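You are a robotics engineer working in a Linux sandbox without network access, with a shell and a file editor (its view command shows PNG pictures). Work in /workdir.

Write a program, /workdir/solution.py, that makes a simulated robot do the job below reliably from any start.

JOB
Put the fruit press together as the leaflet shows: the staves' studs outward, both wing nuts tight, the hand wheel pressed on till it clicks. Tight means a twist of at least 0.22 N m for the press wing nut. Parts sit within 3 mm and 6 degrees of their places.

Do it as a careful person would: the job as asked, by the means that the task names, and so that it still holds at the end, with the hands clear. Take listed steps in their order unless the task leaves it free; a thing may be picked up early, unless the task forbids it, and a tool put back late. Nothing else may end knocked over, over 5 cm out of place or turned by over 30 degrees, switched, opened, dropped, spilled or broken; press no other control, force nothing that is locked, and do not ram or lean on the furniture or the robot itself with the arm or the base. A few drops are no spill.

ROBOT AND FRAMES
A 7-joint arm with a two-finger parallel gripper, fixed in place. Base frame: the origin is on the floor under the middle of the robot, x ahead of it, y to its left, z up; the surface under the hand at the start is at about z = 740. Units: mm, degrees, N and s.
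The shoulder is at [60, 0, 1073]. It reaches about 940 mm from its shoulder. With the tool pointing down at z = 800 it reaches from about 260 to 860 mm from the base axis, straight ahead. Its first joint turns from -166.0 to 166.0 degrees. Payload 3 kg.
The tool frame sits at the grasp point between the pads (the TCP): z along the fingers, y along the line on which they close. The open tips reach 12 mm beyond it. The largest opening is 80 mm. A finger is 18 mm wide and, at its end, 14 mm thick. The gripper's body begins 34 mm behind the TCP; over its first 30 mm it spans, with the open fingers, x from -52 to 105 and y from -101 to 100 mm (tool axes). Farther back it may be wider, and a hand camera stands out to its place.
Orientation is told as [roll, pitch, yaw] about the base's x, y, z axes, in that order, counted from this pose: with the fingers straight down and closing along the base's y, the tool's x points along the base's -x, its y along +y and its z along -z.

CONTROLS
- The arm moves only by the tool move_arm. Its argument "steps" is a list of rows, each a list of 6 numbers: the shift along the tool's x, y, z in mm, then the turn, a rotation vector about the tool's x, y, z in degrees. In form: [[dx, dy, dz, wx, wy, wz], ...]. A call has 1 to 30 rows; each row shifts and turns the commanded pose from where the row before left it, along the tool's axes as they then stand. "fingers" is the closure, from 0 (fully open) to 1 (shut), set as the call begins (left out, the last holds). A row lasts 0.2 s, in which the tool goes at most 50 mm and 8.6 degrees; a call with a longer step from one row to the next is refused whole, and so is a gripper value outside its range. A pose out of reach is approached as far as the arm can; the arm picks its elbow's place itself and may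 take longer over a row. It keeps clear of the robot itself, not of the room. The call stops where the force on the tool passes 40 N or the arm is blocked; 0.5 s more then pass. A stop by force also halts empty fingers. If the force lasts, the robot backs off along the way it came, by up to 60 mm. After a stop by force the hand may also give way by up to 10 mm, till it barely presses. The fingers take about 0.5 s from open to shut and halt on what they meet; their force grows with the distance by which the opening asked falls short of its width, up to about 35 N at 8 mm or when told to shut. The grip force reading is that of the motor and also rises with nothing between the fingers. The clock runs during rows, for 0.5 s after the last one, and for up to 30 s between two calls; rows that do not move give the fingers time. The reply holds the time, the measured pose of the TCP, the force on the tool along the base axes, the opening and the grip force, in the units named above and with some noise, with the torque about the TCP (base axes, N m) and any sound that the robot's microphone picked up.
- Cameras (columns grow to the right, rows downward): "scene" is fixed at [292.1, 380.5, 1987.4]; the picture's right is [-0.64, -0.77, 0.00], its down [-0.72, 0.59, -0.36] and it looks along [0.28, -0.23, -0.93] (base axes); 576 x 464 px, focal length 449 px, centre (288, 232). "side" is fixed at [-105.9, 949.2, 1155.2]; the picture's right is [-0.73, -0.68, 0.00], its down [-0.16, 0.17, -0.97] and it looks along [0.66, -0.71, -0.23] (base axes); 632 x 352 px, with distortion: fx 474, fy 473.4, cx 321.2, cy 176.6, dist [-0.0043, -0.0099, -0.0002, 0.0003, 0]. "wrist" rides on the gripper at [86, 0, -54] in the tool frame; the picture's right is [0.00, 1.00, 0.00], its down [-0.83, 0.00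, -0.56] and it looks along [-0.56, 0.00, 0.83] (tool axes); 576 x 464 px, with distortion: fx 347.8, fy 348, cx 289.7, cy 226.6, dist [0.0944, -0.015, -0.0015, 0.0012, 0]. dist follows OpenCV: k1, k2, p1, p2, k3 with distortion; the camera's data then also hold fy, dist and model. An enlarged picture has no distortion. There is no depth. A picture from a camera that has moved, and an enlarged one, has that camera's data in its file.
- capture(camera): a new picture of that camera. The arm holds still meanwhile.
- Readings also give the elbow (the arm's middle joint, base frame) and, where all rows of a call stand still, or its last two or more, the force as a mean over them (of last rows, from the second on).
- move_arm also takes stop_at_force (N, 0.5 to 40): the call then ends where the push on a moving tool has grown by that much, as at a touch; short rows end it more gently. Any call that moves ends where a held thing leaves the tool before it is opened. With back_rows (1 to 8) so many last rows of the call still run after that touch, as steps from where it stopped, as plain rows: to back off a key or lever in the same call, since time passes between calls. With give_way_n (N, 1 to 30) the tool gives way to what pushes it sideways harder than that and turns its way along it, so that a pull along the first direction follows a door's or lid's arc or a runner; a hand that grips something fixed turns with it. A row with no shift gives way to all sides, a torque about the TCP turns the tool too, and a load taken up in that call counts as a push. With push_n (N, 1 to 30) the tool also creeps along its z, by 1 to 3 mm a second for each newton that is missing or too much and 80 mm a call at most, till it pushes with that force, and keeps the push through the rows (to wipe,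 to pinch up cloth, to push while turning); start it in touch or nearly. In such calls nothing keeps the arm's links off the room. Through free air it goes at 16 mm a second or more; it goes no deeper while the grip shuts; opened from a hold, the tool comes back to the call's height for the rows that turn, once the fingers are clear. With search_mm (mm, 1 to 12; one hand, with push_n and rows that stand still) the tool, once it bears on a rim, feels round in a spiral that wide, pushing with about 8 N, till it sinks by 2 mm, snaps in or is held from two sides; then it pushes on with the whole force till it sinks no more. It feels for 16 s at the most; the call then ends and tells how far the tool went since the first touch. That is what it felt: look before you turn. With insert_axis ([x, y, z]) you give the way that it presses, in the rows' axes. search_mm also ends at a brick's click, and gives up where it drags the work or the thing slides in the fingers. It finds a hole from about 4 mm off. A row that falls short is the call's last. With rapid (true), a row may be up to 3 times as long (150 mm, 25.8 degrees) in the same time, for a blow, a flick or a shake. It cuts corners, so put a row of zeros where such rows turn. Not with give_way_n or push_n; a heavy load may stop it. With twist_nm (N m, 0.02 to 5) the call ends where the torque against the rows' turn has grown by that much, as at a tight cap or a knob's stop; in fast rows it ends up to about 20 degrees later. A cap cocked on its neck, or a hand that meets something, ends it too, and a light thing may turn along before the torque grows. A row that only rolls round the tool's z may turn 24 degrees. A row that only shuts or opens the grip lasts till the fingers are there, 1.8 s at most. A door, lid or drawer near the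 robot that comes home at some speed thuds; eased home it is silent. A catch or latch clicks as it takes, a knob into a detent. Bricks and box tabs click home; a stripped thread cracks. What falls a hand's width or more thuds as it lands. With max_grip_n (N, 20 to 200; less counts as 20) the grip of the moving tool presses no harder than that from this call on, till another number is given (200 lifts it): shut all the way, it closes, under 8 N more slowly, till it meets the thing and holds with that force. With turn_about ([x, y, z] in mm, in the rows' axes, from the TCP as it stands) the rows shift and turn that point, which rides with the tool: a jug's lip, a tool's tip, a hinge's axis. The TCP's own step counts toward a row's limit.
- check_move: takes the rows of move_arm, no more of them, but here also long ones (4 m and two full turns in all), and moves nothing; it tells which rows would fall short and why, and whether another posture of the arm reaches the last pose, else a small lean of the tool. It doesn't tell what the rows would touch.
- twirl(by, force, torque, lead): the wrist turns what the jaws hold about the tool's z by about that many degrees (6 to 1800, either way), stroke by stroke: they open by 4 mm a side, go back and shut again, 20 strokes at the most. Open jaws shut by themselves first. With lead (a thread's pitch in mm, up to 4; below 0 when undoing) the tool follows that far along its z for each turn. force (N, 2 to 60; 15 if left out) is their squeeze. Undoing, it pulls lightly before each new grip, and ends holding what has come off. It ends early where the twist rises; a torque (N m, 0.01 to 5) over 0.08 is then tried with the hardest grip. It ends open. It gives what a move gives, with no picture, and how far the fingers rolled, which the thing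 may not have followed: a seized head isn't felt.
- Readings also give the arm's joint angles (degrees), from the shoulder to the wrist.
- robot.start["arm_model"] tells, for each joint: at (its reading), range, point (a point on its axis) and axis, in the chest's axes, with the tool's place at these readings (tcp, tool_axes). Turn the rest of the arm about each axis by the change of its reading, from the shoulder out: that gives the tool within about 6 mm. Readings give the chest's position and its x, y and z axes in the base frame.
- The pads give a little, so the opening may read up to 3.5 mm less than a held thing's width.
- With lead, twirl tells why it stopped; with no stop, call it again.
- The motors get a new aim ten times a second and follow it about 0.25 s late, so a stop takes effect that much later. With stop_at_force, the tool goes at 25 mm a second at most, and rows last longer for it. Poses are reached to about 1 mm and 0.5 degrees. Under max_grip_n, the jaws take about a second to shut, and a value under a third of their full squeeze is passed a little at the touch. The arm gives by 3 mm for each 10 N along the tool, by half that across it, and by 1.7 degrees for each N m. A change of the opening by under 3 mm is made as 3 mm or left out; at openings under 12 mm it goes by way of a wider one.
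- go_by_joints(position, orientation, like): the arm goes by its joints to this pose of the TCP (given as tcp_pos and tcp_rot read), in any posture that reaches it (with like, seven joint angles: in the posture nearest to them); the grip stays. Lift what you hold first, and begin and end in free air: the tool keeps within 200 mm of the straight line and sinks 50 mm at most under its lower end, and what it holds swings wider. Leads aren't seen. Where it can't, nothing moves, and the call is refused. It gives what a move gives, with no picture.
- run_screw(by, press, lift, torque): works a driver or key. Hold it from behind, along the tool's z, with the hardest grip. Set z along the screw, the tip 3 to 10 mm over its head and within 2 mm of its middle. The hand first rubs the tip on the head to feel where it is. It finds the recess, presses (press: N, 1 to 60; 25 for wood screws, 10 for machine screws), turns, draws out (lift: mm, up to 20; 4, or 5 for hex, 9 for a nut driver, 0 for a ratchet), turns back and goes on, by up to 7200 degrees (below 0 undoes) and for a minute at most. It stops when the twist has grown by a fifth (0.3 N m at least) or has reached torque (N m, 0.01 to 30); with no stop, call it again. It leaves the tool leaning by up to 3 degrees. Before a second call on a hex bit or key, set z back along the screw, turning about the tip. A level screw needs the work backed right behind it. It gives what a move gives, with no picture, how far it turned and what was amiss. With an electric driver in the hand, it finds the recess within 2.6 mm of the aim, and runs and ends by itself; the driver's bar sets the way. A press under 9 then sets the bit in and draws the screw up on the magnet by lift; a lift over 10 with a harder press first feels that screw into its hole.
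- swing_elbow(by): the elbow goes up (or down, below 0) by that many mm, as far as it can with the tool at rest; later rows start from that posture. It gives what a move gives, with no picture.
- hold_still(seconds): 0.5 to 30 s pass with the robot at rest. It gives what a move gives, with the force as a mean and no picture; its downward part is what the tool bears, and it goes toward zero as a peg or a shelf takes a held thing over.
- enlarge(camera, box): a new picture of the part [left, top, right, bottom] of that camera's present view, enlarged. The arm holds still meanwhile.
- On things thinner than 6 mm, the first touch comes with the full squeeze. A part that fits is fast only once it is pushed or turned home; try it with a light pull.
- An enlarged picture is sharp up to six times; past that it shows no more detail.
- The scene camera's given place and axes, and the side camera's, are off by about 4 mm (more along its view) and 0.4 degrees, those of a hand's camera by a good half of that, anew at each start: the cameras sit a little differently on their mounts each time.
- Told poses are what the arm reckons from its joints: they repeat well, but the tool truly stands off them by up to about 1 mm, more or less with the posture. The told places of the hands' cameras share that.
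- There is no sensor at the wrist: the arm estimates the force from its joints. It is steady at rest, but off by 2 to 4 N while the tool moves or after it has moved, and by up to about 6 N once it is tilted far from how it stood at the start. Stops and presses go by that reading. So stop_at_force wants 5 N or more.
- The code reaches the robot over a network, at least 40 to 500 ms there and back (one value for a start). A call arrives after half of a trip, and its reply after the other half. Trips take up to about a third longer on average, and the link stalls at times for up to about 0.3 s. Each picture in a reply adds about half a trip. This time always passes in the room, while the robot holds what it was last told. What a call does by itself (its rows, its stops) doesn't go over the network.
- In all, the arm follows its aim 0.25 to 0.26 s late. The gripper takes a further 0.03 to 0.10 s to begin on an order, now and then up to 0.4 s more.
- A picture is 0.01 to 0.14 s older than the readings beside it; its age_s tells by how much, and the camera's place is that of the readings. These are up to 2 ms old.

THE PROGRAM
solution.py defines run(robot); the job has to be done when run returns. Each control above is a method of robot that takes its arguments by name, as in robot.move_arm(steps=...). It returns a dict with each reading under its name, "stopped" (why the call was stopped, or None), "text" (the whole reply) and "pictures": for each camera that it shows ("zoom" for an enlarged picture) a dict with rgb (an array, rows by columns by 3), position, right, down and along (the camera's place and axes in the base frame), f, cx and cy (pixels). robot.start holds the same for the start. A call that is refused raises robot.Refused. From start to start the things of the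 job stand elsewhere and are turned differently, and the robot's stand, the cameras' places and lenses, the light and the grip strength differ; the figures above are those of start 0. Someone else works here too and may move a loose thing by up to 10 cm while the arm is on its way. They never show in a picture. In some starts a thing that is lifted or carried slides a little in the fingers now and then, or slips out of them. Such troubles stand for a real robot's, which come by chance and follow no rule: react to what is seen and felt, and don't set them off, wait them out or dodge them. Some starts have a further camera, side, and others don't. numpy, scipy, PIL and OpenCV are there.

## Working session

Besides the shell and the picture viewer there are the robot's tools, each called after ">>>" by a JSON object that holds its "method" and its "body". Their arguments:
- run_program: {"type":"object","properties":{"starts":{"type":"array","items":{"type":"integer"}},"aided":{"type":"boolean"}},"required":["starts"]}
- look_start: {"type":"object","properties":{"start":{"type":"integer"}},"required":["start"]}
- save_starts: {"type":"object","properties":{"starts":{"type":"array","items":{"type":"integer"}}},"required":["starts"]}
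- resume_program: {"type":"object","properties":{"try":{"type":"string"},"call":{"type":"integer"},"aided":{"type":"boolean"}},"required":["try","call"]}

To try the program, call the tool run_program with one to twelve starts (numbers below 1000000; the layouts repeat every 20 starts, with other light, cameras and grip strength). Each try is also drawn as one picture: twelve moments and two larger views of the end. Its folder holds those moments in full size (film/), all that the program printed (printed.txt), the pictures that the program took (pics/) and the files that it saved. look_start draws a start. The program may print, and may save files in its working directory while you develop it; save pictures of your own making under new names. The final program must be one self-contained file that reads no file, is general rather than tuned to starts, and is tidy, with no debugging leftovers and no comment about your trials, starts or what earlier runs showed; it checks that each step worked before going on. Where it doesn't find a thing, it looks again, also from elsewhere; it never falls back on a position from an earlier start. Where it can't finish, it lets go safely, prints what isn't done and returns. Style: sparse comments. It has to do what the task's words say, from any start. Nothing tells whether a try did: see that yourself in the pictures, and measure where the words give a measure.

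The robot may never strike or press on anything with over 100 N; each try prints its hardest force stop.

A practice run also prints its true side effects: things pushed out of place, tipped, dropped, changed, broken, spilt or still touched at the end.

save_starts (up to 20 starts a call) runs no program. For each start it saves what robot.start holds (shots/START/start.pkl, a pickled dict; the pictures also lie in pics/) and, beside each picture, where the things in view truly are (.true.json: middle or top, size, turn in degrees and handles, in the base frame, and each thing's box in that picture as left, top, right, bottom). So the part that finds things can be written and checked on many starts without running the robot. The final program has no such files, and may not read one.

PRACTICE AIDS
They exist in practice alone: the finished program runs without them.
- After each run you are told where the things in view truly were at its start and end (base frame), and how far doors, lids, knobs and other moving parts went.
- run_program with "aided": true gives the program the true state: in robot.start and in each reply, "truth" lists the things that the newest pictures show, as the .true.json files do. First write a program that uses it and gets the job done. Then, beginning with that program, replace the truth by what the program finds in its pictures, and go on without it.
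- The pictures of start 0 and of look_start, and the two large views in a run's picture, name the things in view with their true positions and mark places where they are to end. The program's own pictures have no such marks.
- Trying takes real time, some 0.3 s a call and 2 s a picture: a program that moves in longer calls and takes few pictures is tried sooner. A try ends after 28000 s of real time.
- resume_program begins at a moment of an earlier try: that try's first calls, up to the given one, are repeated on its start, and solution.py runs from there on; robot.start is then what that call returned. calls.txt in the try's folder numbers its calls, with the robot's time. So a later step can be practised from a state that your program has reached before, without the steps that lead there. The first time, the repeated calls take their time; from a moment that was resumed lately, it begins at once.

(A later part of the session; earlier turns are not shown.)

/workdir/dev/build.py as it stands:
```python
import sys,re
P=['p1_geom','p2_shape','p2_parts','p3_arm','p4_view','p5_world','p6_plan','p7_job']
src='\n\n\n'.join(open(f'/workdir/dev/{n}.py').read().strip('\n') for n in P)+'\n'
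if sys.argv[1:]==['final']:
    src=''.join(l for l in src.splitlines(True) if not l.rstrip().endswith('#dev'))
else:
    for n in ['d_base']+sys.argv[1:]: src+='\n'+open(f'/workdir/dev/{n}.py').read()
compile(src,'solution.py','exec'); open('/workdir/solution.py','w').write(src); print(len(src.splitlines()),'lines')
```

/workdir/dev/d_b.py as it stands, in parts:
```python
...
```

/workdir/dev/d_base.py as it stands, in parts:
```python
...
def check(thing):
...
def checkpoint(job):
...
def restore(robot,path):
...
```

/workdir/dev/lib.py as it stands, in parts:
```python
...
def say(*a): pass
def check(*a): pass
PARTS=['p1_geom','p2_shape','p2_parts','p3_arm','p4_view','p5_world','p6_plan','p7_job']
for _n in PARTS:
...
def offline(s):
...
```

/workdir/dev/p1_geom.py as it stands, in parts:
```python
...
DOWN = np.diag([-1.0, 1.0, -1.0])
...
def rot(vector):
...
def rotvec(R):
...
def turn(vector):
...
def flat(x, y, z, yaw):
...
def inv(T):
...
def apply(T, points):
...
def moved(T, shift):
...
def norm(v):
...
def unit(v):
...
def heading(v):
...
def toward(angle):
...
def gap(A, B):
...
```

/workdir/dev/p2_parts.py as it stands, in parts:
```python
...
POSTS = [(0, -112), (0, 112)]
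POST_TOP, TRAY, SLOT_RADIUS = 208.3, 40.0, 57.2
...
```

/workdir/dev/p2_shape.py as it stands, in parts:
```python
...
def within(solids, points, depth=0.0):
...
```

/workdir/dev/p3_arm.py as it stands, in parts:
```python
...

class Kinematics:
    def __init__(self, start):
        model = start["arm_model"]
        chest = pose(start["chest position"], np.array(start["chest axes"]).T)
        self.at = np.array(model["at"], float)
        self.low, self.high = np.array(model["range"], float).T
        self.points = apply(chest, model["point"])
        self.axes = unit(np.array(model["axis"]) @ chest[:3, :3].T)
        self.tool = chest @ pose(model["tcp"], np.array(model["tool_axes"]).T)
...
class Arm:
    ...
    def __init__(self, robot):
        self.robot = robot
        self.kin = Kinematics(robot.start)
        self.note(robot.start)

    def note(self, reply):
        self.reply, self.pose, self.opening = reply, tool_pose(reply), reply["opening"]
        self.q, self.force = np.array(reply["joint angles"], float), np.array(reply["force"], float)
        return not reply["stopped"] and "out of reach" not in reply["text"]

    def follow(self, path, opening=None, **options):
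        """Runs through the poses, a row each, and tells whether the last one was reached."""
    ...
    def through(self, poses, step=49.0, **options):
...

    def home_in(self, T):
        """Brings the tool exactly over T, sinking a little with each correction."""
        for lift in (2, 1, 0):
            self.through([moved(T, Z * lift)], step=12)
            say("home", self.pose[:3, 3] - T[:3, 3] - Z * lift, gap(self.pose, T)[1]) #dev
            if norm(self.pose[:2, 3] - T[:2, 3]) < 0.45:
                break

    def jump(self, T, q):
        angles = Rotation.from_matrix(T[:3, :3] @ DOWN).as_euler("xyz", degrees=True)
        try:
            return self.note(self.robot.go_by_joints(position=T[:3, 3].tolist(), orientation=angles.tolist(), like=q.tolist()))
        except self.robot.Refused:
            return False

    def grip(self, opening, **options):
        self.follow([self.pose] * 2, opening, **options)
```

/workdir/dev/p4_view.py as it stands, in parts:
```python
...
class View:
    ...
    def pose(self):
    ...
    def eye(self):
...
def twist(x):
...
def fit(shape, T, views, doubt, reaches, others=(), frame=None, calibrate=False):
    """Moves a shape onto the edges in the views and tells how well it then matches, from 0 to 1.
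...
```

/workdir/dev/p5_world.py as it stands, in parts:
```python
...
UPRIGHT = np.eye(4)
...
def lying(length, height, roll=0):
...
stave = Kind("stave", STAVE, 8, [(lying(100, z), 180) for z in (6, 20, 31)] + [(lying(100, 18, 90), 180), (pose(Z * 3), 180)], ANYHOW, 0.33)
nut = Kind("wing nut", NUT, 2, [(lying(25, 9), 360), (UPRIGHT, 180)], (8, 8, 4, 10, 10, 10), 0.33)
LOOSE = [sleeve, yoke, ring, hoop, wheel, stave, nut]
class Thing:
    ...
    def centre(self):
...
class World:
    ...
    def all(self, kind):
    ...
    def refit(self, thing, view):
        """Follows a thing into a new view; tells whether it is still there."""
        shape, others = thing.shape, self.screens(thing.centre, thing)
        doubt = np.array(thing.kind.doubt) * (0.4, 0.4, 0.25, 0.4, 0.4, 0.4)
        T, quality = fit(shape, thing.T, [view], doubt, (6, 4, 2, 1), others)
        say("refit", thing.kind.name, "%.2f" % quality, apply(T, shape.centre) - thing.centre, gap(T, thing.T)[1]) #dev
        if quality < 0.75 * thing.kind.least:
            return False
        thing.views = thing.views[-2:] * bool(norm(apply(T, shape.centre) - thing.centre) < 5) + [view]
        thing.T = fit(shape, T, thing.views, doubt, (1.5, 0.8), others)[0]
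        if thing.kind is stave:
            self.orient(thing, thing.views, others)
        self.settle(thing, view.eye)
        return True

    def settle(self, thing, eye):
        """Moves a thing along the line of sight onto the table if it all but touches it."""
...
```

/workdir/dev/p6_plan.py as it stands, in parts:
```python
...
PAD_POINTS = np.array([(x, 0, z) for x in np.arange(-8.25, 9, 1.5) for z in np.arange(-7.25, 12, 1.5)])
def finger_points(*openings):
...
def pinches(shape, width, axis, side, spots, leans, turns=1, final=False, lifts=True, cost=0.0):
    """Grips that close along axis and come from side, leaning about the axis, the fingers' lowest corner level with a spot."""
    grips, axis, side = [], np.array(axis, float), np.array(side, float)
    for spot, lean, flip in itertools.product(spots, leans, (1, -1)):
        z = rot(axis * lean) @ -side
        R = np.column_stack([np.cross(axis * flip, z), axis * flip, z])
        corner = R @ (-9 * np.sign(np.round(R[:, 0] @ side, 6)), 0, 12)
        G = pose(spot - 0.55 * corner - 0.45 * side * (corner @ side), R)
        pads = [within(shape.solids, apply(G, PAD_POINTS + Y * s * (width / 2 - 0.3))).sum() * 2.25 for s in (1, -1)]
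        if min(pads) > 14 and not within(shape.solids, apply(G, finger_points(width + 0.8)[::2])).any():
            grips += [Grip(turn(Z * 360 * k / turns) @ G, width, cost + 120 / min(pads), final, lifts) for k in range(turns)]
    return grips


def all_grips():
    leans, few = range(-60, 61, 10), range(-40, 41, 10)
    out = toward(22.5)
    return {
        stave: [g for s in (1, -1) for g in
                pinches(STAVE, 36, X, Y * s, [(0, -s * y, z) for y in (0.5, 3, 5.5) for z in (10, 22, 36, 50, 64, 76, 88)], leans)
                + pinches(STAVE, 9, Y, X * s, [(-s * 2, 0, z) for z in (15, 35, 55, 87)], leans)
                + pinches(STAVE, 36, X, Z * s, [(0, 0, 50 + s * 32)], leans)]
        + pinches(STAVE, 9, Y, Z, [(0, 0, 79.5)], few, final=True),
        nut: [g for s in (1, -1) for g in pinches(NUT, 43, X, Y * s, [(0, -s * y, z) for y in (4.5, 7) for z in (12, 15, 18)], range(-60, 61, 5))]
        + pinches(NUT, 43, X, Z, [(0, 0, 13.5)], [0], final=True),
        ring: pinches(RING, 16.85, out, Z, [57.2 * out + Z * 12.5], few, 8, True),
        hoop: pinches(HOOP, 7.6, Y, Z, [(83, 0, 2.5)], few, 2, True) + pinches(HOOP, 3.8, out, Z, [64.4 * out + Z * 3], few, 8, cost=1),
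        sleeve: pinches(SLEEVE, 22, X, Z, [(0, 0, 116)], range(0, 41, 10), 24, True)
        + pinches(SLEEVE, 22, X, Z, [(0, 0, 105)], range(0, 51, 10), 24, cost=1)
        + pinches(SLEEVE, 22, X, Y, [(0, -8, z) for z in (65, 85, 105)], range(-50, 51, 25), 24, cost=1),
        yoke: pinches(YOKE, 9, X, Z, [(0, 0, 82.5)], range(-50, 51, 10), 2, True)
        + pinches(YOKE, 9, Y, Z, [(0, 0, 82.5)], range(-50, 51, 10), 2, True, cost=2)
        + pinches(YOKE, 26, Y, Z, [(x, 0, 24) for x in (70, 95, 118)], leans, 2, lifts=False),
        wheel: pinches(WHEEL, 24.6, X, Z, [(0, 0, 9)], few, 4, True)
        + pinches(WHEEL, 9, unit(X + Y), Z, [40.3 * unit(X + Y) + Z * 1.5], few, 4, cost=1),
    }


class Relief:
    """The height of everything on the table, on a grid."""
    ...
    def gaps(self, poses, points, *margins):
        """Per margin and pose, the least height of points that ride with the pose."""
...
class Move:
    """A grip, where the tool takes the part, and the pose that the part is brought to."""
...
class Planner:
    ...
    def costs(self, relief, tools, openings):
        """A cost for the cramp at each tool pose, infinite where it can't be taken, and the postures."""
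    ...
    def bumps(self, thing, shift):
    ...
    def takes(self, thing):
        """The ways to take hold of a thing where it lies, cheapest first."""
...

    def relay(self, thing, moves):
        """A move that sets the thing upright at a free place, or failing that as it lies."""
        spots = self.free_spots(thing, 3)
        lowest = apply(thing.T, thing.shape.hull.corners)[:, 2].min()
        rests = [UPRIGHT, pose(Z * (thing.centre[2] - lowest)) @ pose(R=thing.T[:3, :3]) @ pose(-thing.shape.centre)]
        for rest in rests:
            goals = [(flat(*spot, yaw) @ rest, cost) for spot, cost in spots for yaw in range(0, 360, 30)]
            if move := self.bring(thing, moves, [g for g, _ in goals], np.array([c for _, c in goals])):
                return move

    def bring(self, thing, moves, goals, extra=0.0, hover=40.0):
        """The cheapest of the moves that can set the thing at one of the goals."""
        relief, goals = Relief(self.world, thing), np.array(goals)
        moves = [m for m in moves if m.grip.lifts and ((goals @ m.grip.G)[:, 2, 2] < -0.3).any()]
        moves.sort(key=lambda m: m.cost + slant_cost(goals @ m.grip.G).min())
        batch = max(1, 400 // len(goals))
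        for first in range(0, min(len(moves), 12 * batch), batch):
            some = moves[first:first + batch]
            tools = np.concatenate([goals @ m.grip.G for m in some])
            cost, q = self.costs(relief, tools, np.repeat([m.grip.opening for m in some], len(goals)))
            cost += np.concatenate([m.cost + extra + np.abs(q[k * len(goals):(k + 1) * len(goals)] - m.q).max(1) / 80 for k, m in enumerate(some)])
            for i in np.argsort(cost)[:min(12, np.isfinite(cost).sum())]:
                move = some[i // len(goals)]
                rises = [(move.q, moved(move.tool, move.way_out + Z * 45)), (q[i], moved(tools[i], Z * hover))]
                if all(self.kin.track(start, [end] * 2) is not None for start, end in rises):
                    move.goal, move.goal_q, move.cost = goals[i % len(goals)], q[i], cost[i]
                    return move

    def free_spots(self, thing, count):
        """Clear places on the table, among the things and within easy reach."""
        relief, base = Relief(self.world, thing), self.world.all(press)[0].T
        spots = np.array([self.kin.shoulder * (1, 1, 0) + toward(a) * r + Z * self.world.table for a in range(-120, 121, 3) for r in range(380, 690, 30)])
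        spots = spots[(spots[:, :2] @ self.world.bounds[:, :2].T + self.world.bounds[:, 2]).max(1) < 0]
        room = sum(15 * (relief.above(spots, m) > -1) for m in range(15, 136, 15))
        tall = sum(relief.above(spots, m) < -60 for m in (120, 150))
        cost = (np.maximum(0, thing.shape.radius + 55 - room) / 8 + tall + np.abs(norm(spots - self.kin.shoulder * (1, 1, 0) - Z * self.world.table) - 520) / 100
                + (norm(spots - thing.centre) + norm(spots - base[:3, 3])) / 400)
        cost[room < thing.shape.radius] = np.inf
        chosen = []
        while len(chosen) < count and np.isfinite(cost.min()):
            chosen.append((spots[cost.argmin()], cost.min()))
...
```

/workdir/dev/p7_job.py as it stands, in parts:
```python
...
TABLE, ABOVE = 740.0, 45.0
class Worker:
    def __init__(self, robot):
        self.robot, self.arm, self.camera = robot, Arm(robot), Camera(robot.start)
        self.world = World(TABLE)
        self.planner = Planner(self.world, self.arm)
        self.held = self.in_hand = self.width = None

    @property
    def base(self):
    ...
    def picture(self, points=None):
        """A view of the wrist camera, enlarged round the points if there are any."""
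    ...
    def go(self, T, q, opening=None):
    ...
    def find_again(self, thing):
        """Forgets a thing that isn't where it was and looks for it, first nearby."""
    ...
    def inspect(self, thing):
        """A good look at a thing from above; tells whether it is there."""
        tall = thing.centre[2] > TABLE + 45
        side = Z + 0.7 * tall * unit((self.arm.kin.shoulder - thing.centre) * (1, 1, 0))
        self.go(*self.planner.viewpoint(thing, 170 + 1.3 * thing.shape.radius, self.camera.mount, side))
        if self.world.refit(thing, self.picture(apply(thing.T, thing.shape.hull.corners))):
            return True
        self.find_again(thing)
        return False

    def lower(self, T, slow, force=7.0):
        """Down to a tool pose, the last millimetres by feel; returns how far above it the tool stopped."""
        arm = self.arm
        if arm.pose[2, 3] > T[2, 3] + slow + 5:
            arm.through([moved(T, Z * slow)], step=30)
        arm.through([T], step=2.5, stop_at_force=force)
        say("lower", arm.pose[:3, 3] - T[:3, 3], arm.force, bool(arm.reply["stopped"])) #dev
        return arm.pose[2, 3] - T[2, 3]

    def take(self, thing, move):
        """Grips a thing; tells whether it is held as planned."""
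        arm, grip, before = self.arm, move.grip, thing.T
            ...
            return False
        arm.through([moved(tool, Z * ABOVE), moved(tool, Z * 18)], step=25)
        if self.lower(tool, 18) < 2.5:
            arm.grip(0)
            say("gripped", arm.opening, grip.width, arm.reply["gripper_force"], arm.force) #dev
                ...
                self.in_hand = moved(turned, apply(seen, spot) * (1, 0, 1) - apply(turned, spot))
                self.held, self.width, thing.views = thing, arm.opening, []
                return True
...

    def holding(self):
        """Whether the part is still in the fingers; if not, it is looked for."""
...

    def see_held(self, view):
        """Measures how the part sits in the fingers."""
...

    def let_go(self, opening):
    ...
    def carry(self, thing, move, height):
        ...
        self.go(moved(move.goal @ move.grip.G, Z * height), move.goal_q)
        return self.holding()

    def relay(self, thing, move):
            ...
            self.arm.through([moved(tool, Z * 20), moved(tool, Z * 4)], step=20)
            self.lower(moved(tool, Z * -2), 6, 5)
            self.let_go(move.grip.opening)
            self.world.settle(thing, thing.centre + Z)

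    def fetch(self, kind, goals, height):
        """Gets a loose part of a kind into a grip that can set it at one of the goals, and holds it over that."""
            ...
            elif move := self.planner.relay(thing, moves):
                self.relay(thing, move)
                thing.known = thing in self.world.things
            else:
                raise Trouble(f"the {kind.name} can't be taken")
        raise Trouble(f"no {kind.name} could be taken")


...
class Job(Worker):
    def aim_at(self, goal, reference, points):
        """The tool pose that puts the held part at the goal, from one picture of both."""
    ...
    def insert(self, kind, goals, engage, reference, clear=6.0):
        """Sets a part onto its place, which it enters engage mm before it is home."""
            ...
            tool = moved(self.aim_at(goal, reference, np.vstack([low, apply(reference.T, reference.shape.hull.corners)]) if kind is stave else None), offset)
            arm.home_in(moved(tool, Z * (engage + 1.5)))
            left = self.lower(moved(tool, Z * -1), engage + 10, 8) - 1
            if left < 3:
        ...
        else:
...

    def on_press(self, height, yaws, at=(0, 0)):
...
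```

View /tmp/a.png

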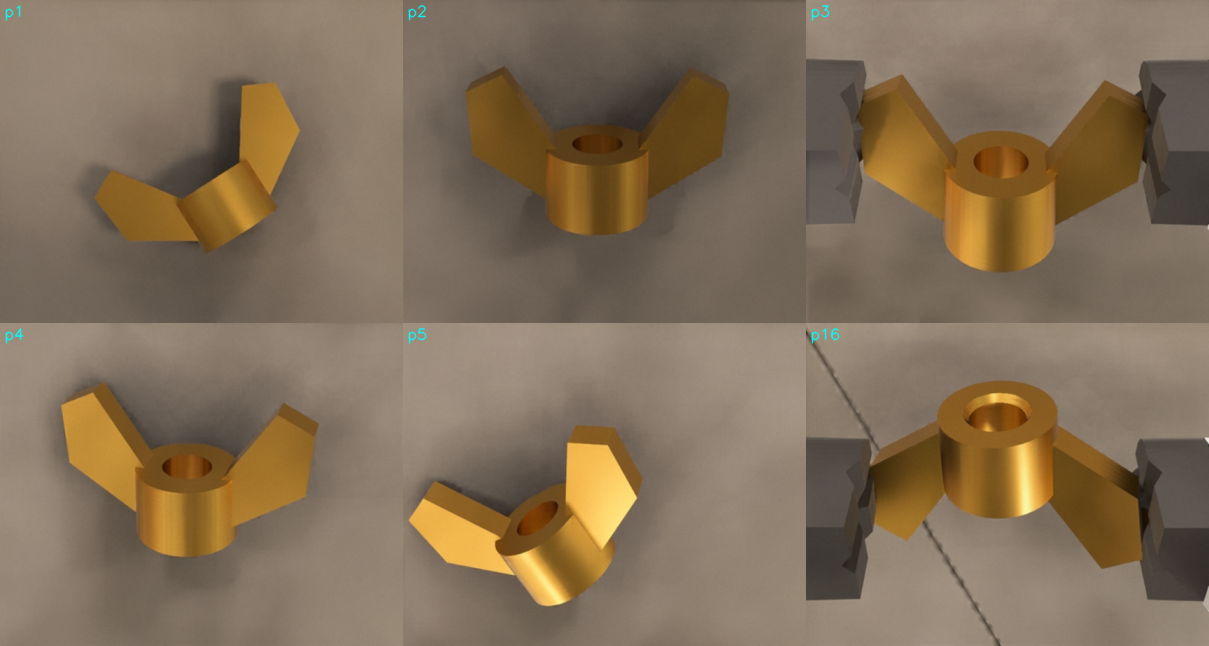

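```bash
cd /workdir; python3 - <<'E'
def edit(f,*pairs):
    p=f'/workdir/dev/{f}.py'; s=open(p).read()
    for a,b in pairs:
        if isinstance(a,tuple): a=s[s.index(a[0]):s.index(a[1]) if a[1] else None]
        assert a in s,a
        s=s.replace(a,b)
    open(p,'w').write(s)
open('/workdir/dev/ed.py','w').write('''def edit(f,*pairs):
    p=f'/workdir/dev/{f}.py'; s=open(p).read()
    for a,b in pairs:
        if isinstance(a,tuple):
            i=s.index(a[0]); a=s[i:s.index(a[1],i) if a[1] else None]
        assert a in s,a
        s=s.replace(a,b)
    open(p,'w').write(s)
''')
edit('p3_arm',('''class Kinematics:''','''class Slip(Exception):
    pass


class Kinematics:'''),
('''        self.kin = Kinematics(robot.start)
''','''        self.kin, self.width = Kinematics(robot.start), None
'''),
('''        return not reply["stopped"] and''','''        if self.width and self.opening < self.width - 3.5:
            self.width = None
            raise Slip
        return not reply["stopped"] and'''),
('''        self.follow([self.pose] * 2, opening, **options)''','''        self.width = None
        self.follow([self.pose], opening, max_grip_n=60)'''),("def grip(self, opening, **options)","def grip(self, opening)"))
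edit('p5_world',('''[(lying(25, 9), 360), (UPRIGHT, 180)]''','''[(lying(25, 9), 360), (UPRIGHT, 180)]'''),
('''        T, quality = fit(shape, thing.T, [view], doubt, (6, 4, 2, 1), others)
''','''        starts = [thing.T @ turn(Z * roll) for roll in ((0, 16, -16) if thing.kind is nut else (0,))]
        T, quality = max((fit(shape, T, [view], doubt, (6, 4, 2, 1), others) for T in starts), key=lambda f: f[1])
'''))
edit('p6_plan',
(('        pads = [within','        if min(pads)'),'''        pads = [within(shape.solids, apply(G, PAD_POINTS + Y * s * (width / 2 - 0.3) + off)).sum() * 2.25 for s in (1, -1) for off in (X * 2, X * -2, Z * -2)]
'''),("min(pads) > 14","min(pads) > 8"),
("for y in (4.5, 7) for z in (12, 15, 18)], range(-60, 61, 5))]","for y in (5.5, 7.7) for z in (12, 15, 18)], range(-55, 56, 5))]"),
(('    def relay(self','    def bring(self'),'''    def relay(self, thing, moves):
        """A move that sets the thing upright at a free place, or else one that at least gets it there."""
        spots = self.free_spots(thing, 3)
        leans = (0, 12, -12, 22, -22) if thing.kind is nut else (0,)
        options = [[(turn(X * lean), abs(lean) / 10) for lean in leans]]
        if min((norm(spot - thing.centre * (1, 1, 0) - Z * self.world.table) for spot, _ in spots), default=0) > 40:
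            options.append([(pose(R=thing.T[:3, :3]), 0)])
        for rests in options:
            goals, extra = [], []
            for (rest, price), (spot, cost), yaw in itertools.product(rests, spots, range(0, 360, 45)):
                lift = -apply(rest, thing.shape.centre) * (1, 1, 0) - Z * apply(rest, thing.shape.hull.corners)[:, 2].min()
                goals, extra = goals + [flat(*spot, yaw) @ moved(rest, lift)], extra + [price + cost]
            if goals and (move := self.bring(thing, moves, goals, np.array(extra))):
                return move

    def touches(self, thing):
        """Tool poses in which the shut fingertips rest on a thing, with their costs."""
        own, tips = Relief(self.world, *[t for t in self.world.things if t is not thing]), finger_points(0)
        spots = apply(thing.T, [(x, 0, z) for x in (0, -11, 11) for z in (50, 30, 70, 12, 88)]) if thing.kind is stave else [thing.centre]
        out, tools, extra = heading(thing.centre - self.kin.shoulder), [], []
        for lean, side, spin in itertools.product((0, 12, 24, 36, 46), (0, 45, -45, 90, -90, 180), range(0, 360, 90)):
            R = rot(Z * (out + side)) @ rot(Y * -lean) @ rot(Z * spin) @ DOWN
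            heights = tips @ R[2]
            toe = R @ tips[heights < heights.min() + 0.3].mean(0)
            tools += [pose(spot - toe, R) for spot in spots]
            extra += [norm(spot - thing.centre) / 15 for spot in spots]
        tools = np.array(tools)
        tools[:, 2, 3] -= own.gaps(tools, tips, 0)[0]
        cost, q = self.costs(Relief(self.world, thing), tools, [0] * len(tools))
        return [Move(None, tools[i], q[i], cost[i] + extra[i], None) for i in np.flatnonzero(np.isfinite(cost))]

    def drag(self, thing, moves):
        """A move that slides a thing, gripped or under the fingertips, to where it is easier to take."""
        if not moves and thing.kind in (stave, nut) and thing.centre[2] < self.world.table + 40:
            moves = self.touches(thing)
        moves = sorted(moves, key=lambda m: m.cost)[:60]
        start, relief, shifts = thing.T, Relief(self.world, thing), []
        for angle in range(0, 360, 20) if moves else ():
            free = next((d for d in range(5, 126, 10) if self.bumps(thing, toward(angle) * d)), 135) - 10
            shifts += [toward(angle) * d for d in (35, 70, 110) if d <= free]
        best = None
        for shift in shifts:
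            cost = np.array([m.cost for m in moves]) + norm(shift) / 60
            for share in (1, 0.66, 0.33):
                cost += self.costs(relief, [moved(m.tool, shift * share) for m in moves], [m.grip.width if m.grip else 0 for m in moves])[0] / 6
            if np.isfinite(cost.min()):
                thing.T = moved(start, shift)
                later = [m.cost for m in self.takes(thing) if m.grip.lifts]
                thing.T = start
                total = cost.min() + (min(later) - np.log(len(later)) if later else 12 + (shift @ unit(thing.centre - self.kin.shoulder)) / 20)
                if best is None or total < best[0]:
                    best = total, moves[cost.argmin()], shift
        if best:
            best[1].cost, best[1].way_out = best[0], best[2]
            return best[1]

'''))
edit('p7_job',
('''        self.held = self.in_hand = self.width = None''','''        self.held = self.in_hand = None'''),
("self.held, self.width, thing.views = thing, arm.opening, []","self.held, arm.width, thing.views = thing, arm.opening, []"),
(('    def holding(self)','    def see_held'),'''    def recover(self):
        """Looks for the part that has slipped out of the fingers."""
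        thing, self.held = self.held, None
        say("SLIP", thing.kind.name, self.arm.pose[:3, 3]) #dev
        thing.T, thing.known = self.arm.pose @ self.in_hand, False
        thing.T = moved(thing.T, Z * (TABLE + 20 - thing.centre[2]))
        self.find_again(thing)

'''),
("        return self.holding()\n","        return True\n"),
('''            self.world.settle(thing, thing.centre + Z)

''','''            if thing.T[2, 2] > 0.85:
                thing.T = flat(*thing.T[:2, 3], TABLE, heading(thing.T[:, 0]))
            thing.known = True

    def drag(self, thing, move):
        arm = self.arm
        say("DRAG", thing.kind.name, thing.centre, move.cost, move.way_out, move.tool[:3, 2], bool(move.grip)) #dev
        if move.grip:
            if not self.take(thing, move):
                return
            arm.shift(move.way_out + Z, 5, stop_at_force=18)
            self.let_go(move.grip.opening)
        else:
            self.go(moved(move.tool, Z * ABOVE), move.q, 0)
            self.lower(moved(move.tool, Z * -6), 14, 5)
            start = arm.pose
            arm.shift(Z * -2.5)
            say("pressed", arm.force) #dev
            arm.shift(move.way_out, 5, stop_at_force=22)
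            say("dragged", arm.pose[:3, 3] - start[:3, 3], arm.force) #dev
            thing.T = moved(thing.T, (arm.pose - start)[:3, 3] * (1, 1, 0))
            arm.shift(Z * ABOVE)
        thing.views, thing.known = [], False

'''),
('''                self.relay(thing, move)
                thing.known = thing in self.world.things
''','''                self.relay(thing, move)
            elif move := self.planner.drag(thing, moves):
                self.drag(thing, move)
'''))
E
cat > /tmp/t7.py <<'E'
import sys; sys.path.insert(0,'/workdir/dev')
from lib import *
def tm(f):
    t=time.time(); r=f(); return r,'%.1fs'%(time.time()-t)
W,A=offline(0); PL=Planner(W,A); print({k.name:len(v) for k,v in PL.grips.items()})
for th in W.all(nut)+W.all(stave):
    mv=PL.takes(th); m,t=tm(lambda:PL.relay(th,mv)); print(t,th.centre,len(mv),m and (m.cost,m.grip.G[:3,3],m.grip.G[:3,2],m.goal[:3,3],m.goal[:3,2]))
    if not m: m,t=tm(lambda:PL.drag(th,mv)); print('  drag',t,m and (m.cost,m.way_out,m.tool[:3,2],m.tool[:3,3]))
E
python3 /tmp/t7.py
```

```text
{'stave': 1358, 'wing nut': 554, 'ring': 144, 'hoop': 164, 'sleeve': 1248, 'yoke': 244, 'hand wheel': 72}
0.2s [ 536.05 -300.24  748.18] 89 (np.float64(12.741741426984262), array([ 0.  ,  9.49, 17.73]), array([ 0.  , -0.82, -0.57]), array([ 529.05, -243.88,  743.37]), array([0.26, 0.26, 0.93]))
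0.2s [ 571.52 -377.91  748.16] 90 (np.float64(13.610190790640198), array([ 0.  ,  9.49, 17.73]), array([ 0.  , -0.82, -0.57]), array([ 639.25, -299.71,  743.37]), array([0.  , 0.37, 0.93]))
0.2s [585.7  425.22 769.36] 217 (np.float64(11.101422881520033), array([ 0. , -6.5, 10. ]), array([0., 1., 0.]), array([ 534.03, -166.62,  749.42]), array([ 0.2 , -0.98, -0.  ]))
0.2s [429.47 315.45 747.18] 221 (np.float64(13.798479553303045), array([ 0.  , -9.48, 64.45]), array([ 0.  ,  0.77, -0.64]), array([468.72, 233.43, 740.  ]), array([0., 0., 1.]))
0.1s [678.96 273.52 798.59] 4 (np.float64(12.060327782930537), array([ 0.99,  0.  , 94.39]), array([ 0.5 ,  0.  , -0.87]), array([ 545.87, -213.96,  740.  ]), array([0., 0., 1.]))
0.2s [503.7  121.54 744.53] 25 (np.float64(11.307168643415162), array([ 0.  , -9.11, 89.87]), array([ 0.  ,  0.64, -0.77]), array([470.88, 155.46, 740.  ]), array([0., 0., 1.]))
0.1s [823.36 185.53 748.22] 0 None
  drag 4.9s (np.float64(1.3224373824810274), array([ 12.16, -68.94,   0.  ]), array([-0.05,  0.2 , -0.98]), array([822.23, 191.69, 770.83]))
0.1s [685.41 607.54 747.52] 0 None
  drag 5.2s (np.float64(-0.23877010655783248), array([-65.78, -23.94,   0.  ]), array([ 0.42,  0.41, -0.81]), array([685.56, 607.55, 769.94]))
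0.2s [548.92 503.5  749.45] 53 (np.float64(11.569973999132332), array([ 0. , -6.5, 76. ]), array([0., 1., 0.]), array([ 538.23, -265.21,  747.77]), array([0.12, 0.99, 0.02]))
0.2s [527.53 340.95 750.63] 169 (np.float64(16.586192378444785), array([ 0.  , -8.85, 47.61]), array([ 0.  ,  0.94, -0.34]), array([ 542.69, -217.14,  740.  ]), array([0., 0., 1.]))
```

```bash
cd /workdir; cat >> dev/d_b.py <<'E'
main_nut=main
def main(robot):
    if robot.start['clock']>100: return main_nut(robot)
    job=restore(robot,'/workdir/runs/010_start0/ck22.pkl'); arm=job.arm
    for th in job.world.all(stave):
        if th.centre[0]>680 and th.centre[2]<760:
            job.inspect(th); check(th)
            m=job.planner.drag(th,job.planner.takes(th)); job.drag(th,m); job.inspect(th); check(th)
E
python3 dev/build.py d_b
```

```text
1530 lines
```

>>> {"method": "resume_program", "body": {"try": "011_start0", "call": 120, "aided": true}}

```text
start 0: the program ran to its end; ended at 314 s after 44 calls; force stops 0; side effects: press nut is still touched; picture: runs/013_start0/film.png
truly, at the start (base frame, mm): stave ring middle [495.0, -81.0, 751.0], turned 162.0 degrees; basket stave middle [549.0, 504.0, 750.0], turned 173.0 degrees; basket stave middle [685.0, 609.0, 746.0], turned -154.0 degrees; basket stave middle [585.0, 426.0, 770.0], turned 102.0 degrees; basket stave middle [527.0, 342.0, 749.0], turned -59.0 degrees; basket stave middle [679.0, 274.0, 798.0], turned 30.0 degrees; basket stave middle [824.0, 187.0, 750.0], turned -58.0 degrees; basket stave middle [504.0, 122.0, 746.0], turned 173.0 degrees; basket stave middle [428.0, 316.0, 746.0], turned -25.0 degrees; basket hoop middle [774.0, -138.0, 749.0], turned 165.0 degrees; press yoke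 middle [812.0, 383.0, 789.0], turned -91.0 degrees; post sleeve middle [715.0, 435.0, 810.0], turned -90.0 degrees; post sleeve middle [715.0, 335.0, 810.0], turned -90.0 degrees; press wing nut middle [572.0, -377.0, 749.0], turned 149.0 degrees; press wing nut middle [537.0, -300.0, 749.0], turned 32.0 degrees; hand wheel middle [805.0, -337.0, 755.0], turned 32.0 degrees
truly, at the end (base frame, mm): stave ring middle [495.0, -81.0, 751.0], turned 162.0 degrees; basket stave middle [549.0, 504.0, 750.0], turned 173.0 degrees; basket stave middle [685.0, 609.0, 746.0], turned -154.0 degrees; basket stave middle [585.0, 426.0, 770.0], turned 102.0 degrees; basket stave middle [527.0, 342.0, 749.0], turned -59.0 degrees; basket stave middle [679.0, 274.0, 798.0], turned 30.0 degrees; basket stave middle [824.0, 187.0, 750.0], turned -58.0 degrees; basket stave middle [504.0, 122.0, 746.0], turned 173.0 degrees; basket stave middle [428.0, 316.0, 746.0], turned -25.0 degrees; basket hoop middle [774.0, -138.0, 749.0], turned 165.0 degrees; press yoke middle [690.0, 101.0, 940.0], turned -90.0 degrees; post sleeve middle [690.0, -11.0, 855.0], turned -111.0 degrees; post sleeve middle [689.0, 213.0, 855.0], turned -127.0 degrees; press wing nut middle [572.0, -377.0, 749.0], turned 149.0 degrees; press wing nut middle [690.0, -12.0, 953.0], turned 45.0 degrees; hand wheel middle [805.0, -337.0, 755.0], turned 32.0 degrees
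```

>>> {"method": "resume_program", "body": {"try": "010_start0", "call": 22, "aided": true}}

```text
start 0: the program ran to its end; ended at 117 s after 25 calls; force stops 0; side effects: none; picture: runs/014_start0/film.png
truly, at the start (base frame, mm): stave ring middle [495.0, -81.0, 751.0], turned 162.0 degrees; basket stave middle [549.0, 504.0, 750.0], turned 173.0 degrees; basket stave middle [685.0, 609.0, 746.0], turned -154.0 degrees; basket stave middle [585.0, 426.0, 770.0], turned 102.0 degrees; basket stave middle [527.0, 342.0, 749.0], turned -59.0 degrees; basket stave middle [679.0, 274.0, 798.0], turned 30.0 degrees; basket stave middle [824.0, 187.0, 750.0], turned -58.0 degrees; basket stave middle [504.0, 122.0, 746.0], turned 173.0 degrees; basket stave middle [428.0, 316.0, 746.0], turned -25.0 degrees; basket hoop middle [774.0, -138.0, 749.0], turned 165.0 degrees; press yoke middle [812.0, 383.0, 789.0], turned -91.0 degrees; post sleeve middle [715.0, 435.0, 810.0], turned -90.0 degrees; post sleeve middle [715.0, 335.0, 810.0], turned -90.0 degrees; press wing nut middle [572.0, -377.0, 749.0], turned 149.0 degrees; press wing nut middle [537.0, -300.0, 749.0], turned 32.0 degrees; hand wheel middle [805.0, -337.0, 755.0], turned 32.0 degrees
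truly, at the end (base frame, mm): stave ring middle [495.0, -81.0, 751.0], turned 162.0 degrees; basket stave middle [549.0, 504.0, 750.0], turned 173.0 degrees; basket stave middle [581.0, 611.0, 746.0], turned -153.0 degrees; basket stave middle [585.0, 426.0, 770.0], turned 102.0 degrees; basket stave middle [527.0, 342.0, 749.0], turned -59.0 degrees; basket stave middle [679.0, 274.0, 798.0], turned 30.0 degrees; basket stave middle [818.0, 153.0, 750.0], turned -62.0 degrees; basket stave middle [504.0, 122.0, 746.0], turned 173.0 degrees; basket stave middle [428.0, 316.0, 746.0], turned -25.0 degrees; basket hoop middle [774.0, -138.0, 749.0], turned 165.0 degrees; press yoke middle [812.0, 383.0, 789.0], turned -91.0 degrees; post sleeve middle [715.0, 435.0, 810.0], turned -90.0 degrees; post sleeve middle [715.0, 335.0, 810.0], turned -90.0 degrees; press wing nut middle [572.0, -377.0, 749.0], turned 149.0 degrees; press wing nut middle [537.0, -300.0, 749.0], turned 32.0 degrees; hand wheel middle [805.0, -337.0, 755.0], turned 32.0 degrees
```

```bash
cd /workdir; cut -c1-230 runs/013_start0/log.txt | head -70;  cut -c1-200 runs/014_start0/log.txt | head -50
```

```text
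250 c123 p1 refit wing nut 0.86 [ 0.5 -0.5  0.2] 0.43
250 c123 p1    truth wing nut err [-0.5 -1.4  0.1] tilt 89.7/90 yaw -179.5
250 c123 p1 MOVE wing nut [ 536.5 -301.4  749.1] cost 12.2 w 43 G [ 0.   9.5 17.7] [ 0.  -0.8 -0.6] z [-0.3  0.5 -0.8] -> [ 529.  -243.9  743.4] [0.3 0.3 0.9]
258 c126 p2 refit wing nut 0.73 [-1.5  1.3  0. ] 0.56
258 c126 p2    truth wing nut err [-1.3 -0.7  0.3] tilt 88.7/90 yaw -179.3
262 c128 p2 lower [-0.6  0.5  0.1] [-2.6  0.1 -2.3] False
264 c129 p2 gripped 42.70 43 35.30 [-2.1  0.5 -1.6]
271 c133 p3 in hand wing nut 0.59 [-0.6 -0.3  1.8] [-0.  -0.8  0.7]
271 c133 p3    truth wing nut err [0.5 0.9 0.1] tilt 20.9/24 yaw 179.8
274 c135 p3 lower [-0.3 -0.2  1.6] [-1.3  2.5 -0.2] False
277 c137 p3 MOVE wing nut [ 528.7 -244.2  752.4] cost 4.7 w 43 G [ 0.   0.  25.5] [ 0.  0. -1.] z [ 0.  0. -1.] -> [689.9 -12.6 948.2] [0. 0. 1.]
280 c140 p4 refit wing nut 0.24 [-3.2 -1.3 -0.4] 18.16
280 c140 p4 LOST wing nut [ 528.7 -244.2  752.4]
288 c146 p7 refit wing nut 0.81 [-0.4  0.   0.3] 0.63
288 c146 p7    truth wing nut err [-1.8 -1.7  0.4] tilt 0.1/0 yaw 179.9
288 c146 p7 MOVE wing nut [ 520.2 -248.7  752.4] cost 4.7 w 43 G [ 0.   0.  25.5] [ 0.  0. -1.] z [-0.  0. -1.] -> [689.9 -12.6 948.2] [0. 0. 1.]
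292 c149 p8 refit wing nut 0.86 [0.8 0.6 0.2] 0.18
292 c149 p8    truth wing nut err [-1.2 -1.2  0.4] tilt 0.2/0 yaw 179.9
296 c151 p8 lower [ 0.7 -1.1 -0.3] [-1.3  0.6 -2. ] False
298 c152 p8 gripped 42.70 43 35.10 [-1.5  0.6 -1.8]
304 c155 p8 q [ -3.2  19.2   2.2 106.2  -0.7  54.9 -45.6]
304 c156 p9 in hand wing nut 0.80 [-0.6 -0.6  0.7] [0.5 0.6 0.3]
304 c156 p9    truth wing nut err [-0.8 -0.9  0. ] tilt 0.7/0 yaw 179.6
304 c156 p9 target press 0.65 [-0.   0.5  0.3] [0. 0. 0.]
306 c157 p9 home [ 1.  -0.2  0.3] 0.22
307 c158 p9 home [-0.   0.6  0.1] 0.39
308 c159 p9 home [-1.  -0.3 -0.2] 0.45
308 c159 p9 CHECKPOINT 159
309 c160 p9 lower [ 0.3 -0.1  0.2] [-2.8  1.6 -1.2] False
309 c160 p9 touch [ 0.3 -0.1 -5.8] F [-2.8  1.6 -1.2] T 0.130 42.70 q7 -46.30
312 c161 p9 turn [ 0.4  0.2 -9.1] F [-4.7 -0.4  5.3] T 0.070 42.70 q7 40.40
313 c163 p10 pull [ 0.4  0.2 -9.2] F [-2.  -0.5  0.9] T 0.060 42.70 q7 40.50
313 c164 p11 END 129.27
66 c25 p1 refit stave 0.67 [ 0.2 -0.7 -0.6] 1.27
66 c25 p1 orient [0.9 0.7 0.7 0.6]
66 c25 p1    truth stave err [ 0.2 -0.2 -0.2] tilt 86.0/86 yaw -0.2
66 c25 p1 DRAG stave [685.2 608.8 745.8] -0.21 [-110.    0.    0.] [ 0.4  0.4 -0.8] False
74 c26 p1 go 8 1 True 45.13 [-16.6   5.   28.7  -3.9 -49.5   6.8  23. ] None
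81 c30 p1 lower [ 0.6 -0.1  5.6] [-0.8  1.  -1.6] True
82 c31 p1 pressed [-0.7  1.7  1.6]
87 c32 p1 dragged [-109.4    0.7   -0.2] [0.1 1.7 1.3]
90 c35 p2 refit stave 0.86 [4.5 2.2 0.4] 1.62
90 c35 p2 orient [0.9 0.7 0.7 0.6]
90 c35 p2    truth stave err [-0.8  0.7 -0.2] tilt 86.0/86 yaw 0.5
97 c38 p3 refit stave 0.70 [-1.4 -1.2  0.5] 4.26
97 c38 p3 orient [0.9 0.8 0.7 0.6]
97 c38 p3    truth stave err [-0.9 -1.4 -0.1] tilt 83.0/82 yaw -0.0
97 c38 p3 DRAG stave [823.1 185.6 749.9] 2.66 [ -6.1 -34.5   0. ] [-0.   0.2 -1. ] False
110 c42 p3 lower [0.4 0.3 5.7] [-0.6  2.9  0.1] True
111 c43 p3 pressed [-1.5  2.7  2.2]
113 c44 p3 dragged [ -5.2 -34.9   0.7] [-1.4  2.6  2.2]
116 c47 p4 refit stave 0.79 [0.1 0.4 0.1] 4.65
116 c47 p4 orient [0.8 0.8 0.6 0.6]
116 c47 p4    truth stave err [ 0.4 -2.3  1.8] tilt 80.6/82 yaw -0.3
116 c47 p4 END 105.68
```

```bash
cd /workdir; cat > dev/d_b.py <<'E'
def main(robot):
    job=restore(robot,'/workdir/runs/013_start0/ck159.pkl'); arm=job.arm; robot=job.robot
    np.set_printoptions(precision=2)
    T0=arm.pose; cmd=np.eye(4)
    def raw(row,n=1):
        nonlocal cmd
        arm.note(robot.move_arm(steps=[[float(v)/n for v in row]]*n))
        for _ in range(n): cmd=cmd@twist(np.array(row,float)/n)
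        e=inv(cmd)@inv(T0)@arm.pose; return np.r_[e[:3,3],rotvec(e[:3,:3])]
    for row,n in (((0,0,0,0,0,0),1),((0,0,-40,0,0,0),2),((0,0,0,0,0,0),1),((0,0,0,0,0,0),5),((1,0,0,0,0,0),1),((1,0,0,0,0,0),1),((-1,0,0,0,0,0),1),((-1,0,0,0,0,0),1),((0,1,0,0,0,0),1),((0,1,0,0,0,0),1),((0,-1,0,0,0,0),1),((0,-1,0,0,0,0),1),((0,0,0,0,0,0),3),((0,0,3,0,0,0),1),((0,0,3,0,0,0),1),((0,0,10,0,0,0),4),((0,0,10,0,0,0),1),((0,0,0,0,0,0),1),((0,0,14,0,0,0),5)):
        say(row,raw(row,n))
    np.set_printoptions(precision=1)
    top=job.base[:3,3]+Z*(POST_TOP+25.5)
    def P(n): say(n,arm.pose[:3,3]-T0[:3,3]*(1,1,0)-top*Z,'F',arm.force,'T %.3f'%arm.reply['wrist_torque'][2],arm.opening,'q7',arm.q[6],bool(arm.reply['stopped']))
    arm.shift(Z*-18,1.5,stop_at_force=5); P('touch')
    arm.shift(Z*-1); P('press')
    arm.grip(56); P('open')
    def roll(a,**k): arm.note(robot.move_arm(steps=[[0,0,0,0,0,22.5*np.sign(a)]]*int(abs(a)/22.5),**k))
    job.picture()
    for k in range(14):
        roll(-180) if arm.q[6]>-20 else None
        arm.grip(0); P('grip')
        roll(180 if arm.q[6]<-70 else 135,push_n=3,twist_nm=0.2); P('turn')
        st=arm.reply['stopped']
        if st:
            for tw in (0.2,0.3,0.3):
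                arm.note(robot.move_arm(steps=[[0,0,0,0,0,3]]*10,twist_nm=tw)); P('tight')
                arm.note(robot.hold_still(seconds=0.6)); P('still')
        arm.grip(56); P('open')
        if st: break
    job.picture(); arm.shift(Z*50); checkpoint(job)
E
python3 dev/build.py d_b
```

```text
1531 lines
```

>>> {"method": "resume_program", "body": {"try": "013_start0", "call": 159, "aided": true}}

```text
start 0: the program ran to its end; ended at 354 s after 34 calls; force stops 0; side effects: none; picture: runs/015_start0/film.png
truly, at the start (base frame, mm): stave ring middle [495.0, -81.0, 751.0], turned 162.0 degrees; basket stave middle [549.0, 504.0, 750.0], turned 173.0 degrees; basket stave middle [685.0, 609.0, 746.0], turned -154.0 degrees; basket stave middle [585.0, 426.0, 770.0], turned 102.0 degrees; basket stave middle [527.0, 342.0, 749.0], turned -59.0 degrees; basket stave middle [679.0, 274.0, 798.0], turned 30.0 degrees; basket stave middle [824.0, 187.0, 750.0], turned -58.0 degrees; basket stave middle [504.0, 122.0, 746.0], turned 173.0 degrees; basket stave middle [428.0, 316.0, 746.0], turned -25.0 degrees; basket hoop middle [774.0, -138.0, 749.0], turned 165.0 degrees; press yoke middle [812.0, 383.0, 789.0], turned -91.0 degrees; post sleeve middle [715.0, 435.0, 810.0], turned -90.0 degrees; post sleeve middle [715.0, 335.0, 810.0], turned -90.0 degrees; press wing nut middle [572.0, -377.0, 749.0], turned 149.0 degrees; press wing nut middle [537.0, -300.0, 749.0], turned 32.0 degrees; hand wheel middle [805.0, -337.0, 755.0], turned 32.0 degrees
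truly, at the end (base frame, mm): stave ring middle [495.0, -81.0, 751.0], turned 162.0 degrees; basket stave middle [549.0, 504.0, 750.0], turned 173.0 degrees; basket stave middle [685.0, 609.0, 746.0], turned -154.0 degrees; basket stave middle [585.0, 426.0, 770.0], turned 102.0 degrees; basket stave middle [527.0, 342.0, 749.0], turned -59.0 degrees; basket stave middle [679.0, 274.0, 798.0], turned 30.0 degrees; basket stave middle [824.0, 187.0, 750.0], turned -58.0 degrees; basket stave middle [504.0, 122.0, 746.0], turned 173.0 degrees; basket stave middle [428.0, 316.0, 746.0], turned -25.0 degrees; basket hoop middle [774.0, -138.0, 749.0], turned 165.0 degrees; press yoke middle [690.0, 101.0, 940.0], turned -90.0 degrees; post sleeve middle [690.0, -11.0, 855.0], turned -111.0 degrees; post sleeve middle [689.0, 213.0, 855.0], turned -127.0 degrees; press wing nut middle [572.0, -377.0, 749.0], turned 149.0 degrees; press wing nut middle [543.0, -310.0, 748.0], turned 33.0 degrees; hand wheel middle [805.0, -337.0, 755.0], turned 32.0 degrees
```

```bash
cd /workdir; cut -c1-230 runs/015_start0/log.txt | head -90
```

```text
309 c160 p0 (0, 0, 0, 0, 0, 0) [-0.    0.14  0.    0.5   0.    0.  ]
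311 c161 p0 (0, 0, -40, 0, 0, 0) [-0.35  0.71 -0.39  0.5   0.    0.  ]
312 c162 p0 (0, 0, 0, 0, 0, 0) [-0.42  0.63 -0.19  0.5   0.    0.  ]
313 c163 p0 (0, 0, 0, 0, 0, 0) [-0.42  0.63 -0.19  0.5   0.    0.  ]
314 c164 p0 (1, 0, 0, 0, 0, 0) [-0.15  0.63 -0.21  0.5   0.    0.  ]
315 c165 p0 (1, 0, 0, 0, 0, 0) [-0.09  0.57 -0.32  0.5   0.    0.  ]
316 c166 p0 (-1, 0, 0, 0, 0, 0) [-0.43  0.78 -0.3   0.5   0.    0.  ]
317 c167 p0 (-1, 0, 0, 0, 0, 0) [-0.49  0.56 -0.39  0.5   0.    0.  ]
318 c168 p0 (0, 1, 0, 0, 0, 0) [-0.07  0.69 -0.18  0.5   0.    0.  ]
319 c169 p0 (0, 1, 0, 0, 0, 0) [-0.14  0.61 -0.07  0.5   0.    0.  ]
320 c170 p0 (0, -1, 0, 0, 0, 0) [-0.14  0.48 -0.18  0.5   0.    0.  ]
321 c171 p0 (0, -1, 0, 0, 0, 0) [-0.14  0.78 -0.29  0.5   0.    0.  ]
322 c172 p0 (0, 0, 0, 0, 0, 0) [-0.21  0.85 -0.29  0.5   0.    0.  ]
323 c173 p0 (0, 0, 3, 0, 0, 0) [-0.38  0.59 -0.09  0.5   0.    0.  ]
324 c174 p0 (0, 0, 3, 0, 0, 0) [-0.06  0.54  0.1   0.5   0.    0.  ]
326 c175 p0 (0, 0, 10, 0, 0, 0) [-0.16  0.49 -0.6   0.5   0.    0.  ]
326 c176 p0 (0, 0, 10, 0, 0, 0) [-0.11  0.14 -1.    0.6  -0.    0.  ]
328 c177 p0 (0, 0, 0, 0, 0, 0) [-0.11  0.28 -0.9   0.5   0.    0.  ]
329 c178 p0 (0, 0, 14, 0, 0, 0) [0.21 0.21 0.1  0.5  0.   0.  ]
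333 c179 p0 touch [  0.4   0.5 -12.4] F [-1.8 -0.2 -0.2] T 0.150 0.00 q7 -46.20 True
334 c180 p0 press [  0.5   0.5 -12.4] F [-2.2 -0.1  2.2] T 0.160 0.00 q7 -46.20 False
335 c181 p0 open [  0.4   0.7 -13.5] F [-2.1 -0.4 -0.9] T 0.160 56.40 q7 -46.20 False
337 c183 p1 grip [  0.5   0.6 -13.3] F [-1.4 -0.8 -0.6] T 0.170 6.70 q7 -46.20 False
338 c184 p1    TEXT move_arm stopped in row 2: the held thing left the tool; the commanded pose is now the measured one
338 c184 p1 turn [  0.6  -0.2 -12.5] F [-1.   2.5  0.1] T -0.020 0.00 q7 -38.50 True
342 c185 p1 tight [  0.7   0.  -12.4] F [-1.7 -0.7 -2.6] T 0.060 0.00 q7 -9.60 False
343 c186 p1 still [  0.7   0.  -12.3] F [-1.6 -0.7 -2.6] T 0.060 0.00 q7 -9.60 False
346 c187 p1 tight [  0.7  -0.7 -12.1] F [-1.8  0.5 -0.5] T 0.050 0.00 q7 19.60 False
347 c188 p1 still [  0.7  -0.5 -12.2] F [-1.8  0.7 -0.5] T 0.050 0.00 q7 19.50 False
350 c189 p1 tight [  0.6  -0.4 -12.1] F [-1.9  0.8 -3.4] T 0.060 0.00 q7 48.20 False
351 c190 p1 still [  0.5  -0.4 -12.1] F [-1.9  0.9 -3.3] T 0.040 0.00 q7 48.20 False
352 c191 p1 open [  0.5  -0.4 -12.1] F [-1.8  0.8 -3.2] T 0.040 56.20 q7 48.20 False
354 c193 p2 CHECKPOINT 193
354 c193 p2 END 61.50
```

```bash
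cd /workdir; python3 - <<'E'
import sys; sys.path.insert(0,'/workdir/dev')
from ed import edit
edit('p3_arm',(('    def home_in','    def jump'),'''    def home_in(self, T, tip):
        """Brings the tool to T, and then a point that rides with it exactly over its place, sinking with each correction."""
        self.through([moved(T, Z * 2)], step=12)
        for lift in (1, 0):
            miss = apply(T, tip) - apply(self.pose, tip)
            say("home", miss, gap(self.pose, T)[1]) #dev
            if norm(miss[:2]) < 0.4:
                break
            self.shift(miss + Z * lift)

'''))
edit('p7_job',(('    def lower(','    def take('),'''    def lower(self, level, slow, force=7.0):
        """Straight down to a level, the last millimetres by feel; returns how far above it the tool stopped."""
        arm = self.arm
        if arm.pose[2, 3] > level + slow + 5:
            arm.shift(Z * (level + slow - arm.pose[2, 3]), 30)
        arm.shift(Z * (level - arm.pose[2, 3]), 2.5, stop_at_force=force)
        say("lower", arm.pose[2, 3] - level, arm.force, bool(arm.reply["stopped"])) #dev
        return arm.pose[2, 3] - level

'''),
('''        arm.through([moved(tool, Z * ABOVE), moved(tool, Z * 18)], step=25)
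        if self.lower(tool, 18) < 2.5:
''','''        arm.through([moved(tool, Z * ABOVE), moved(tool, Z * 20)], step=15)
        arm.shift((tool - arm.pose)[:3, 3], 3, stop_at_force=7)
        say("down", (arm.pose - tool)[:3, 3], arm.force, bool(arm.reply["stopped"])) #dev
        if arm.pose[2, 3] < tool[2, 3] + 2.5:
'''),
("self.lower(moved(tool, Z * -2), 6, 5)","self.lower(tool[2, 3] - 2, 6, 5)"),
("self.lower(moved(move.tool, Z * -6), 14, 5)","self.lower(move.tool[2, 3] - 6, 14, 5)"),
("self.lower(moved(tool, Z * -1), engage + 10, 8)","self.lower(tool[2, 3] - 1, engage + 10, 8)"),
("arm.home_in(moved(tool, Z * (engage + 1.5)))","arm.home_in(moved(tool, Z * (engage + 1.5)), self.in_hand[:3, 3])"),
("            thing.known = True\n","            thing.known = thing.kind is not nut\n"))
edit('p5_world',("(6, 4, 2, 1), others) for T in starts","(9, 6, 4, 2, 1), others) for T in starts"))
E
cat > dev/d_b.py <<'E'
def main(robot):
    job=restore(robot,'/workdir/runs/011_start0/ck120.pkl'); arm=job.arm; robot=job.robot
    base=job.world.all(press)[0]
    for t in job.world.things:
        if t.placed: t.T=moved(t.T,Z*2.3)
    goals=job.on_press(POST_TOP,range(0,360,15),POSTS[0])
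    while True:
        try: move=job.fetch(nut,goals,6); break
        except Slip: job.recover()
    thing=job.held
    tool=job.aim_at(move.goal,base,None)
    arm.home_in(moved(tool,Z*1),job.in_hand[:3,3])
    def P(n): say(n,arm.pose[:3,3]-tool[:3,3],'F',arm.force,'T %.3f'%arm.reply['wrist_torque'][2],arm.opening,'q7',arm.q[6],bool(arm.reply['stopped']))
    arm.shift(Z*-18,1.5,stop_at_force=5); P('touch')
    arm.shift(Z*-1); P('press')
    arm.grip(56); P('open')
    def roll(a,**k): arm.note(robot.move_arm(steps=[[0,0,0,0,0,22.5*float(np.sign(a))]]*int(abs(a)/22.5),**k))
    job.picture()
    for k in range(20):
        roll(-180) if arm.q[6]>-20 else None
        P('back')
        arm.grip(0); P('grip')
        roll(180 if arm.q[6]<-70 else 90,push_n=3,twist_nm=0.2); P('turn')
        st=arm.reply['stopped']
        if st:
            for tw in (0.2,0.3):
                arm.note(robot.move_arm(steps=[[0,0,0,0,0,3]]*10,twist_nm=tw)); P('tight')
                arm.note(robot.hold_still(seconds=0.6)); P('still')
        arm.grip(56); P('open')
        if st: break
    job.picture(); arm.shift(Z*50); thing.T=moved(move.goal,Z*-15); thing.placed=True; job.held=None; checkpoint(job)
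    top=job.world.all(yoke)[0]
    move=job.fetch(wheel,[top.T@flat(0,0,80.5,a) for a in range(0,360,90)],24)
    tool=job.aim_at(move.goal,top,None)
    arm.home_in(moved(tool,Z*20),job.in_hand[:3,3])
    job.lower(tool[2,3]-6,30,6); P('touch')
    for k in range(8):
        arm.shift(Z*-1.5); P('push')
    arm.shift(Z*8); P('up'); job.let_go(move.grip.opening); job.picture()
E
python3 dev/build.py d_b
```

```text
1543 lines
```

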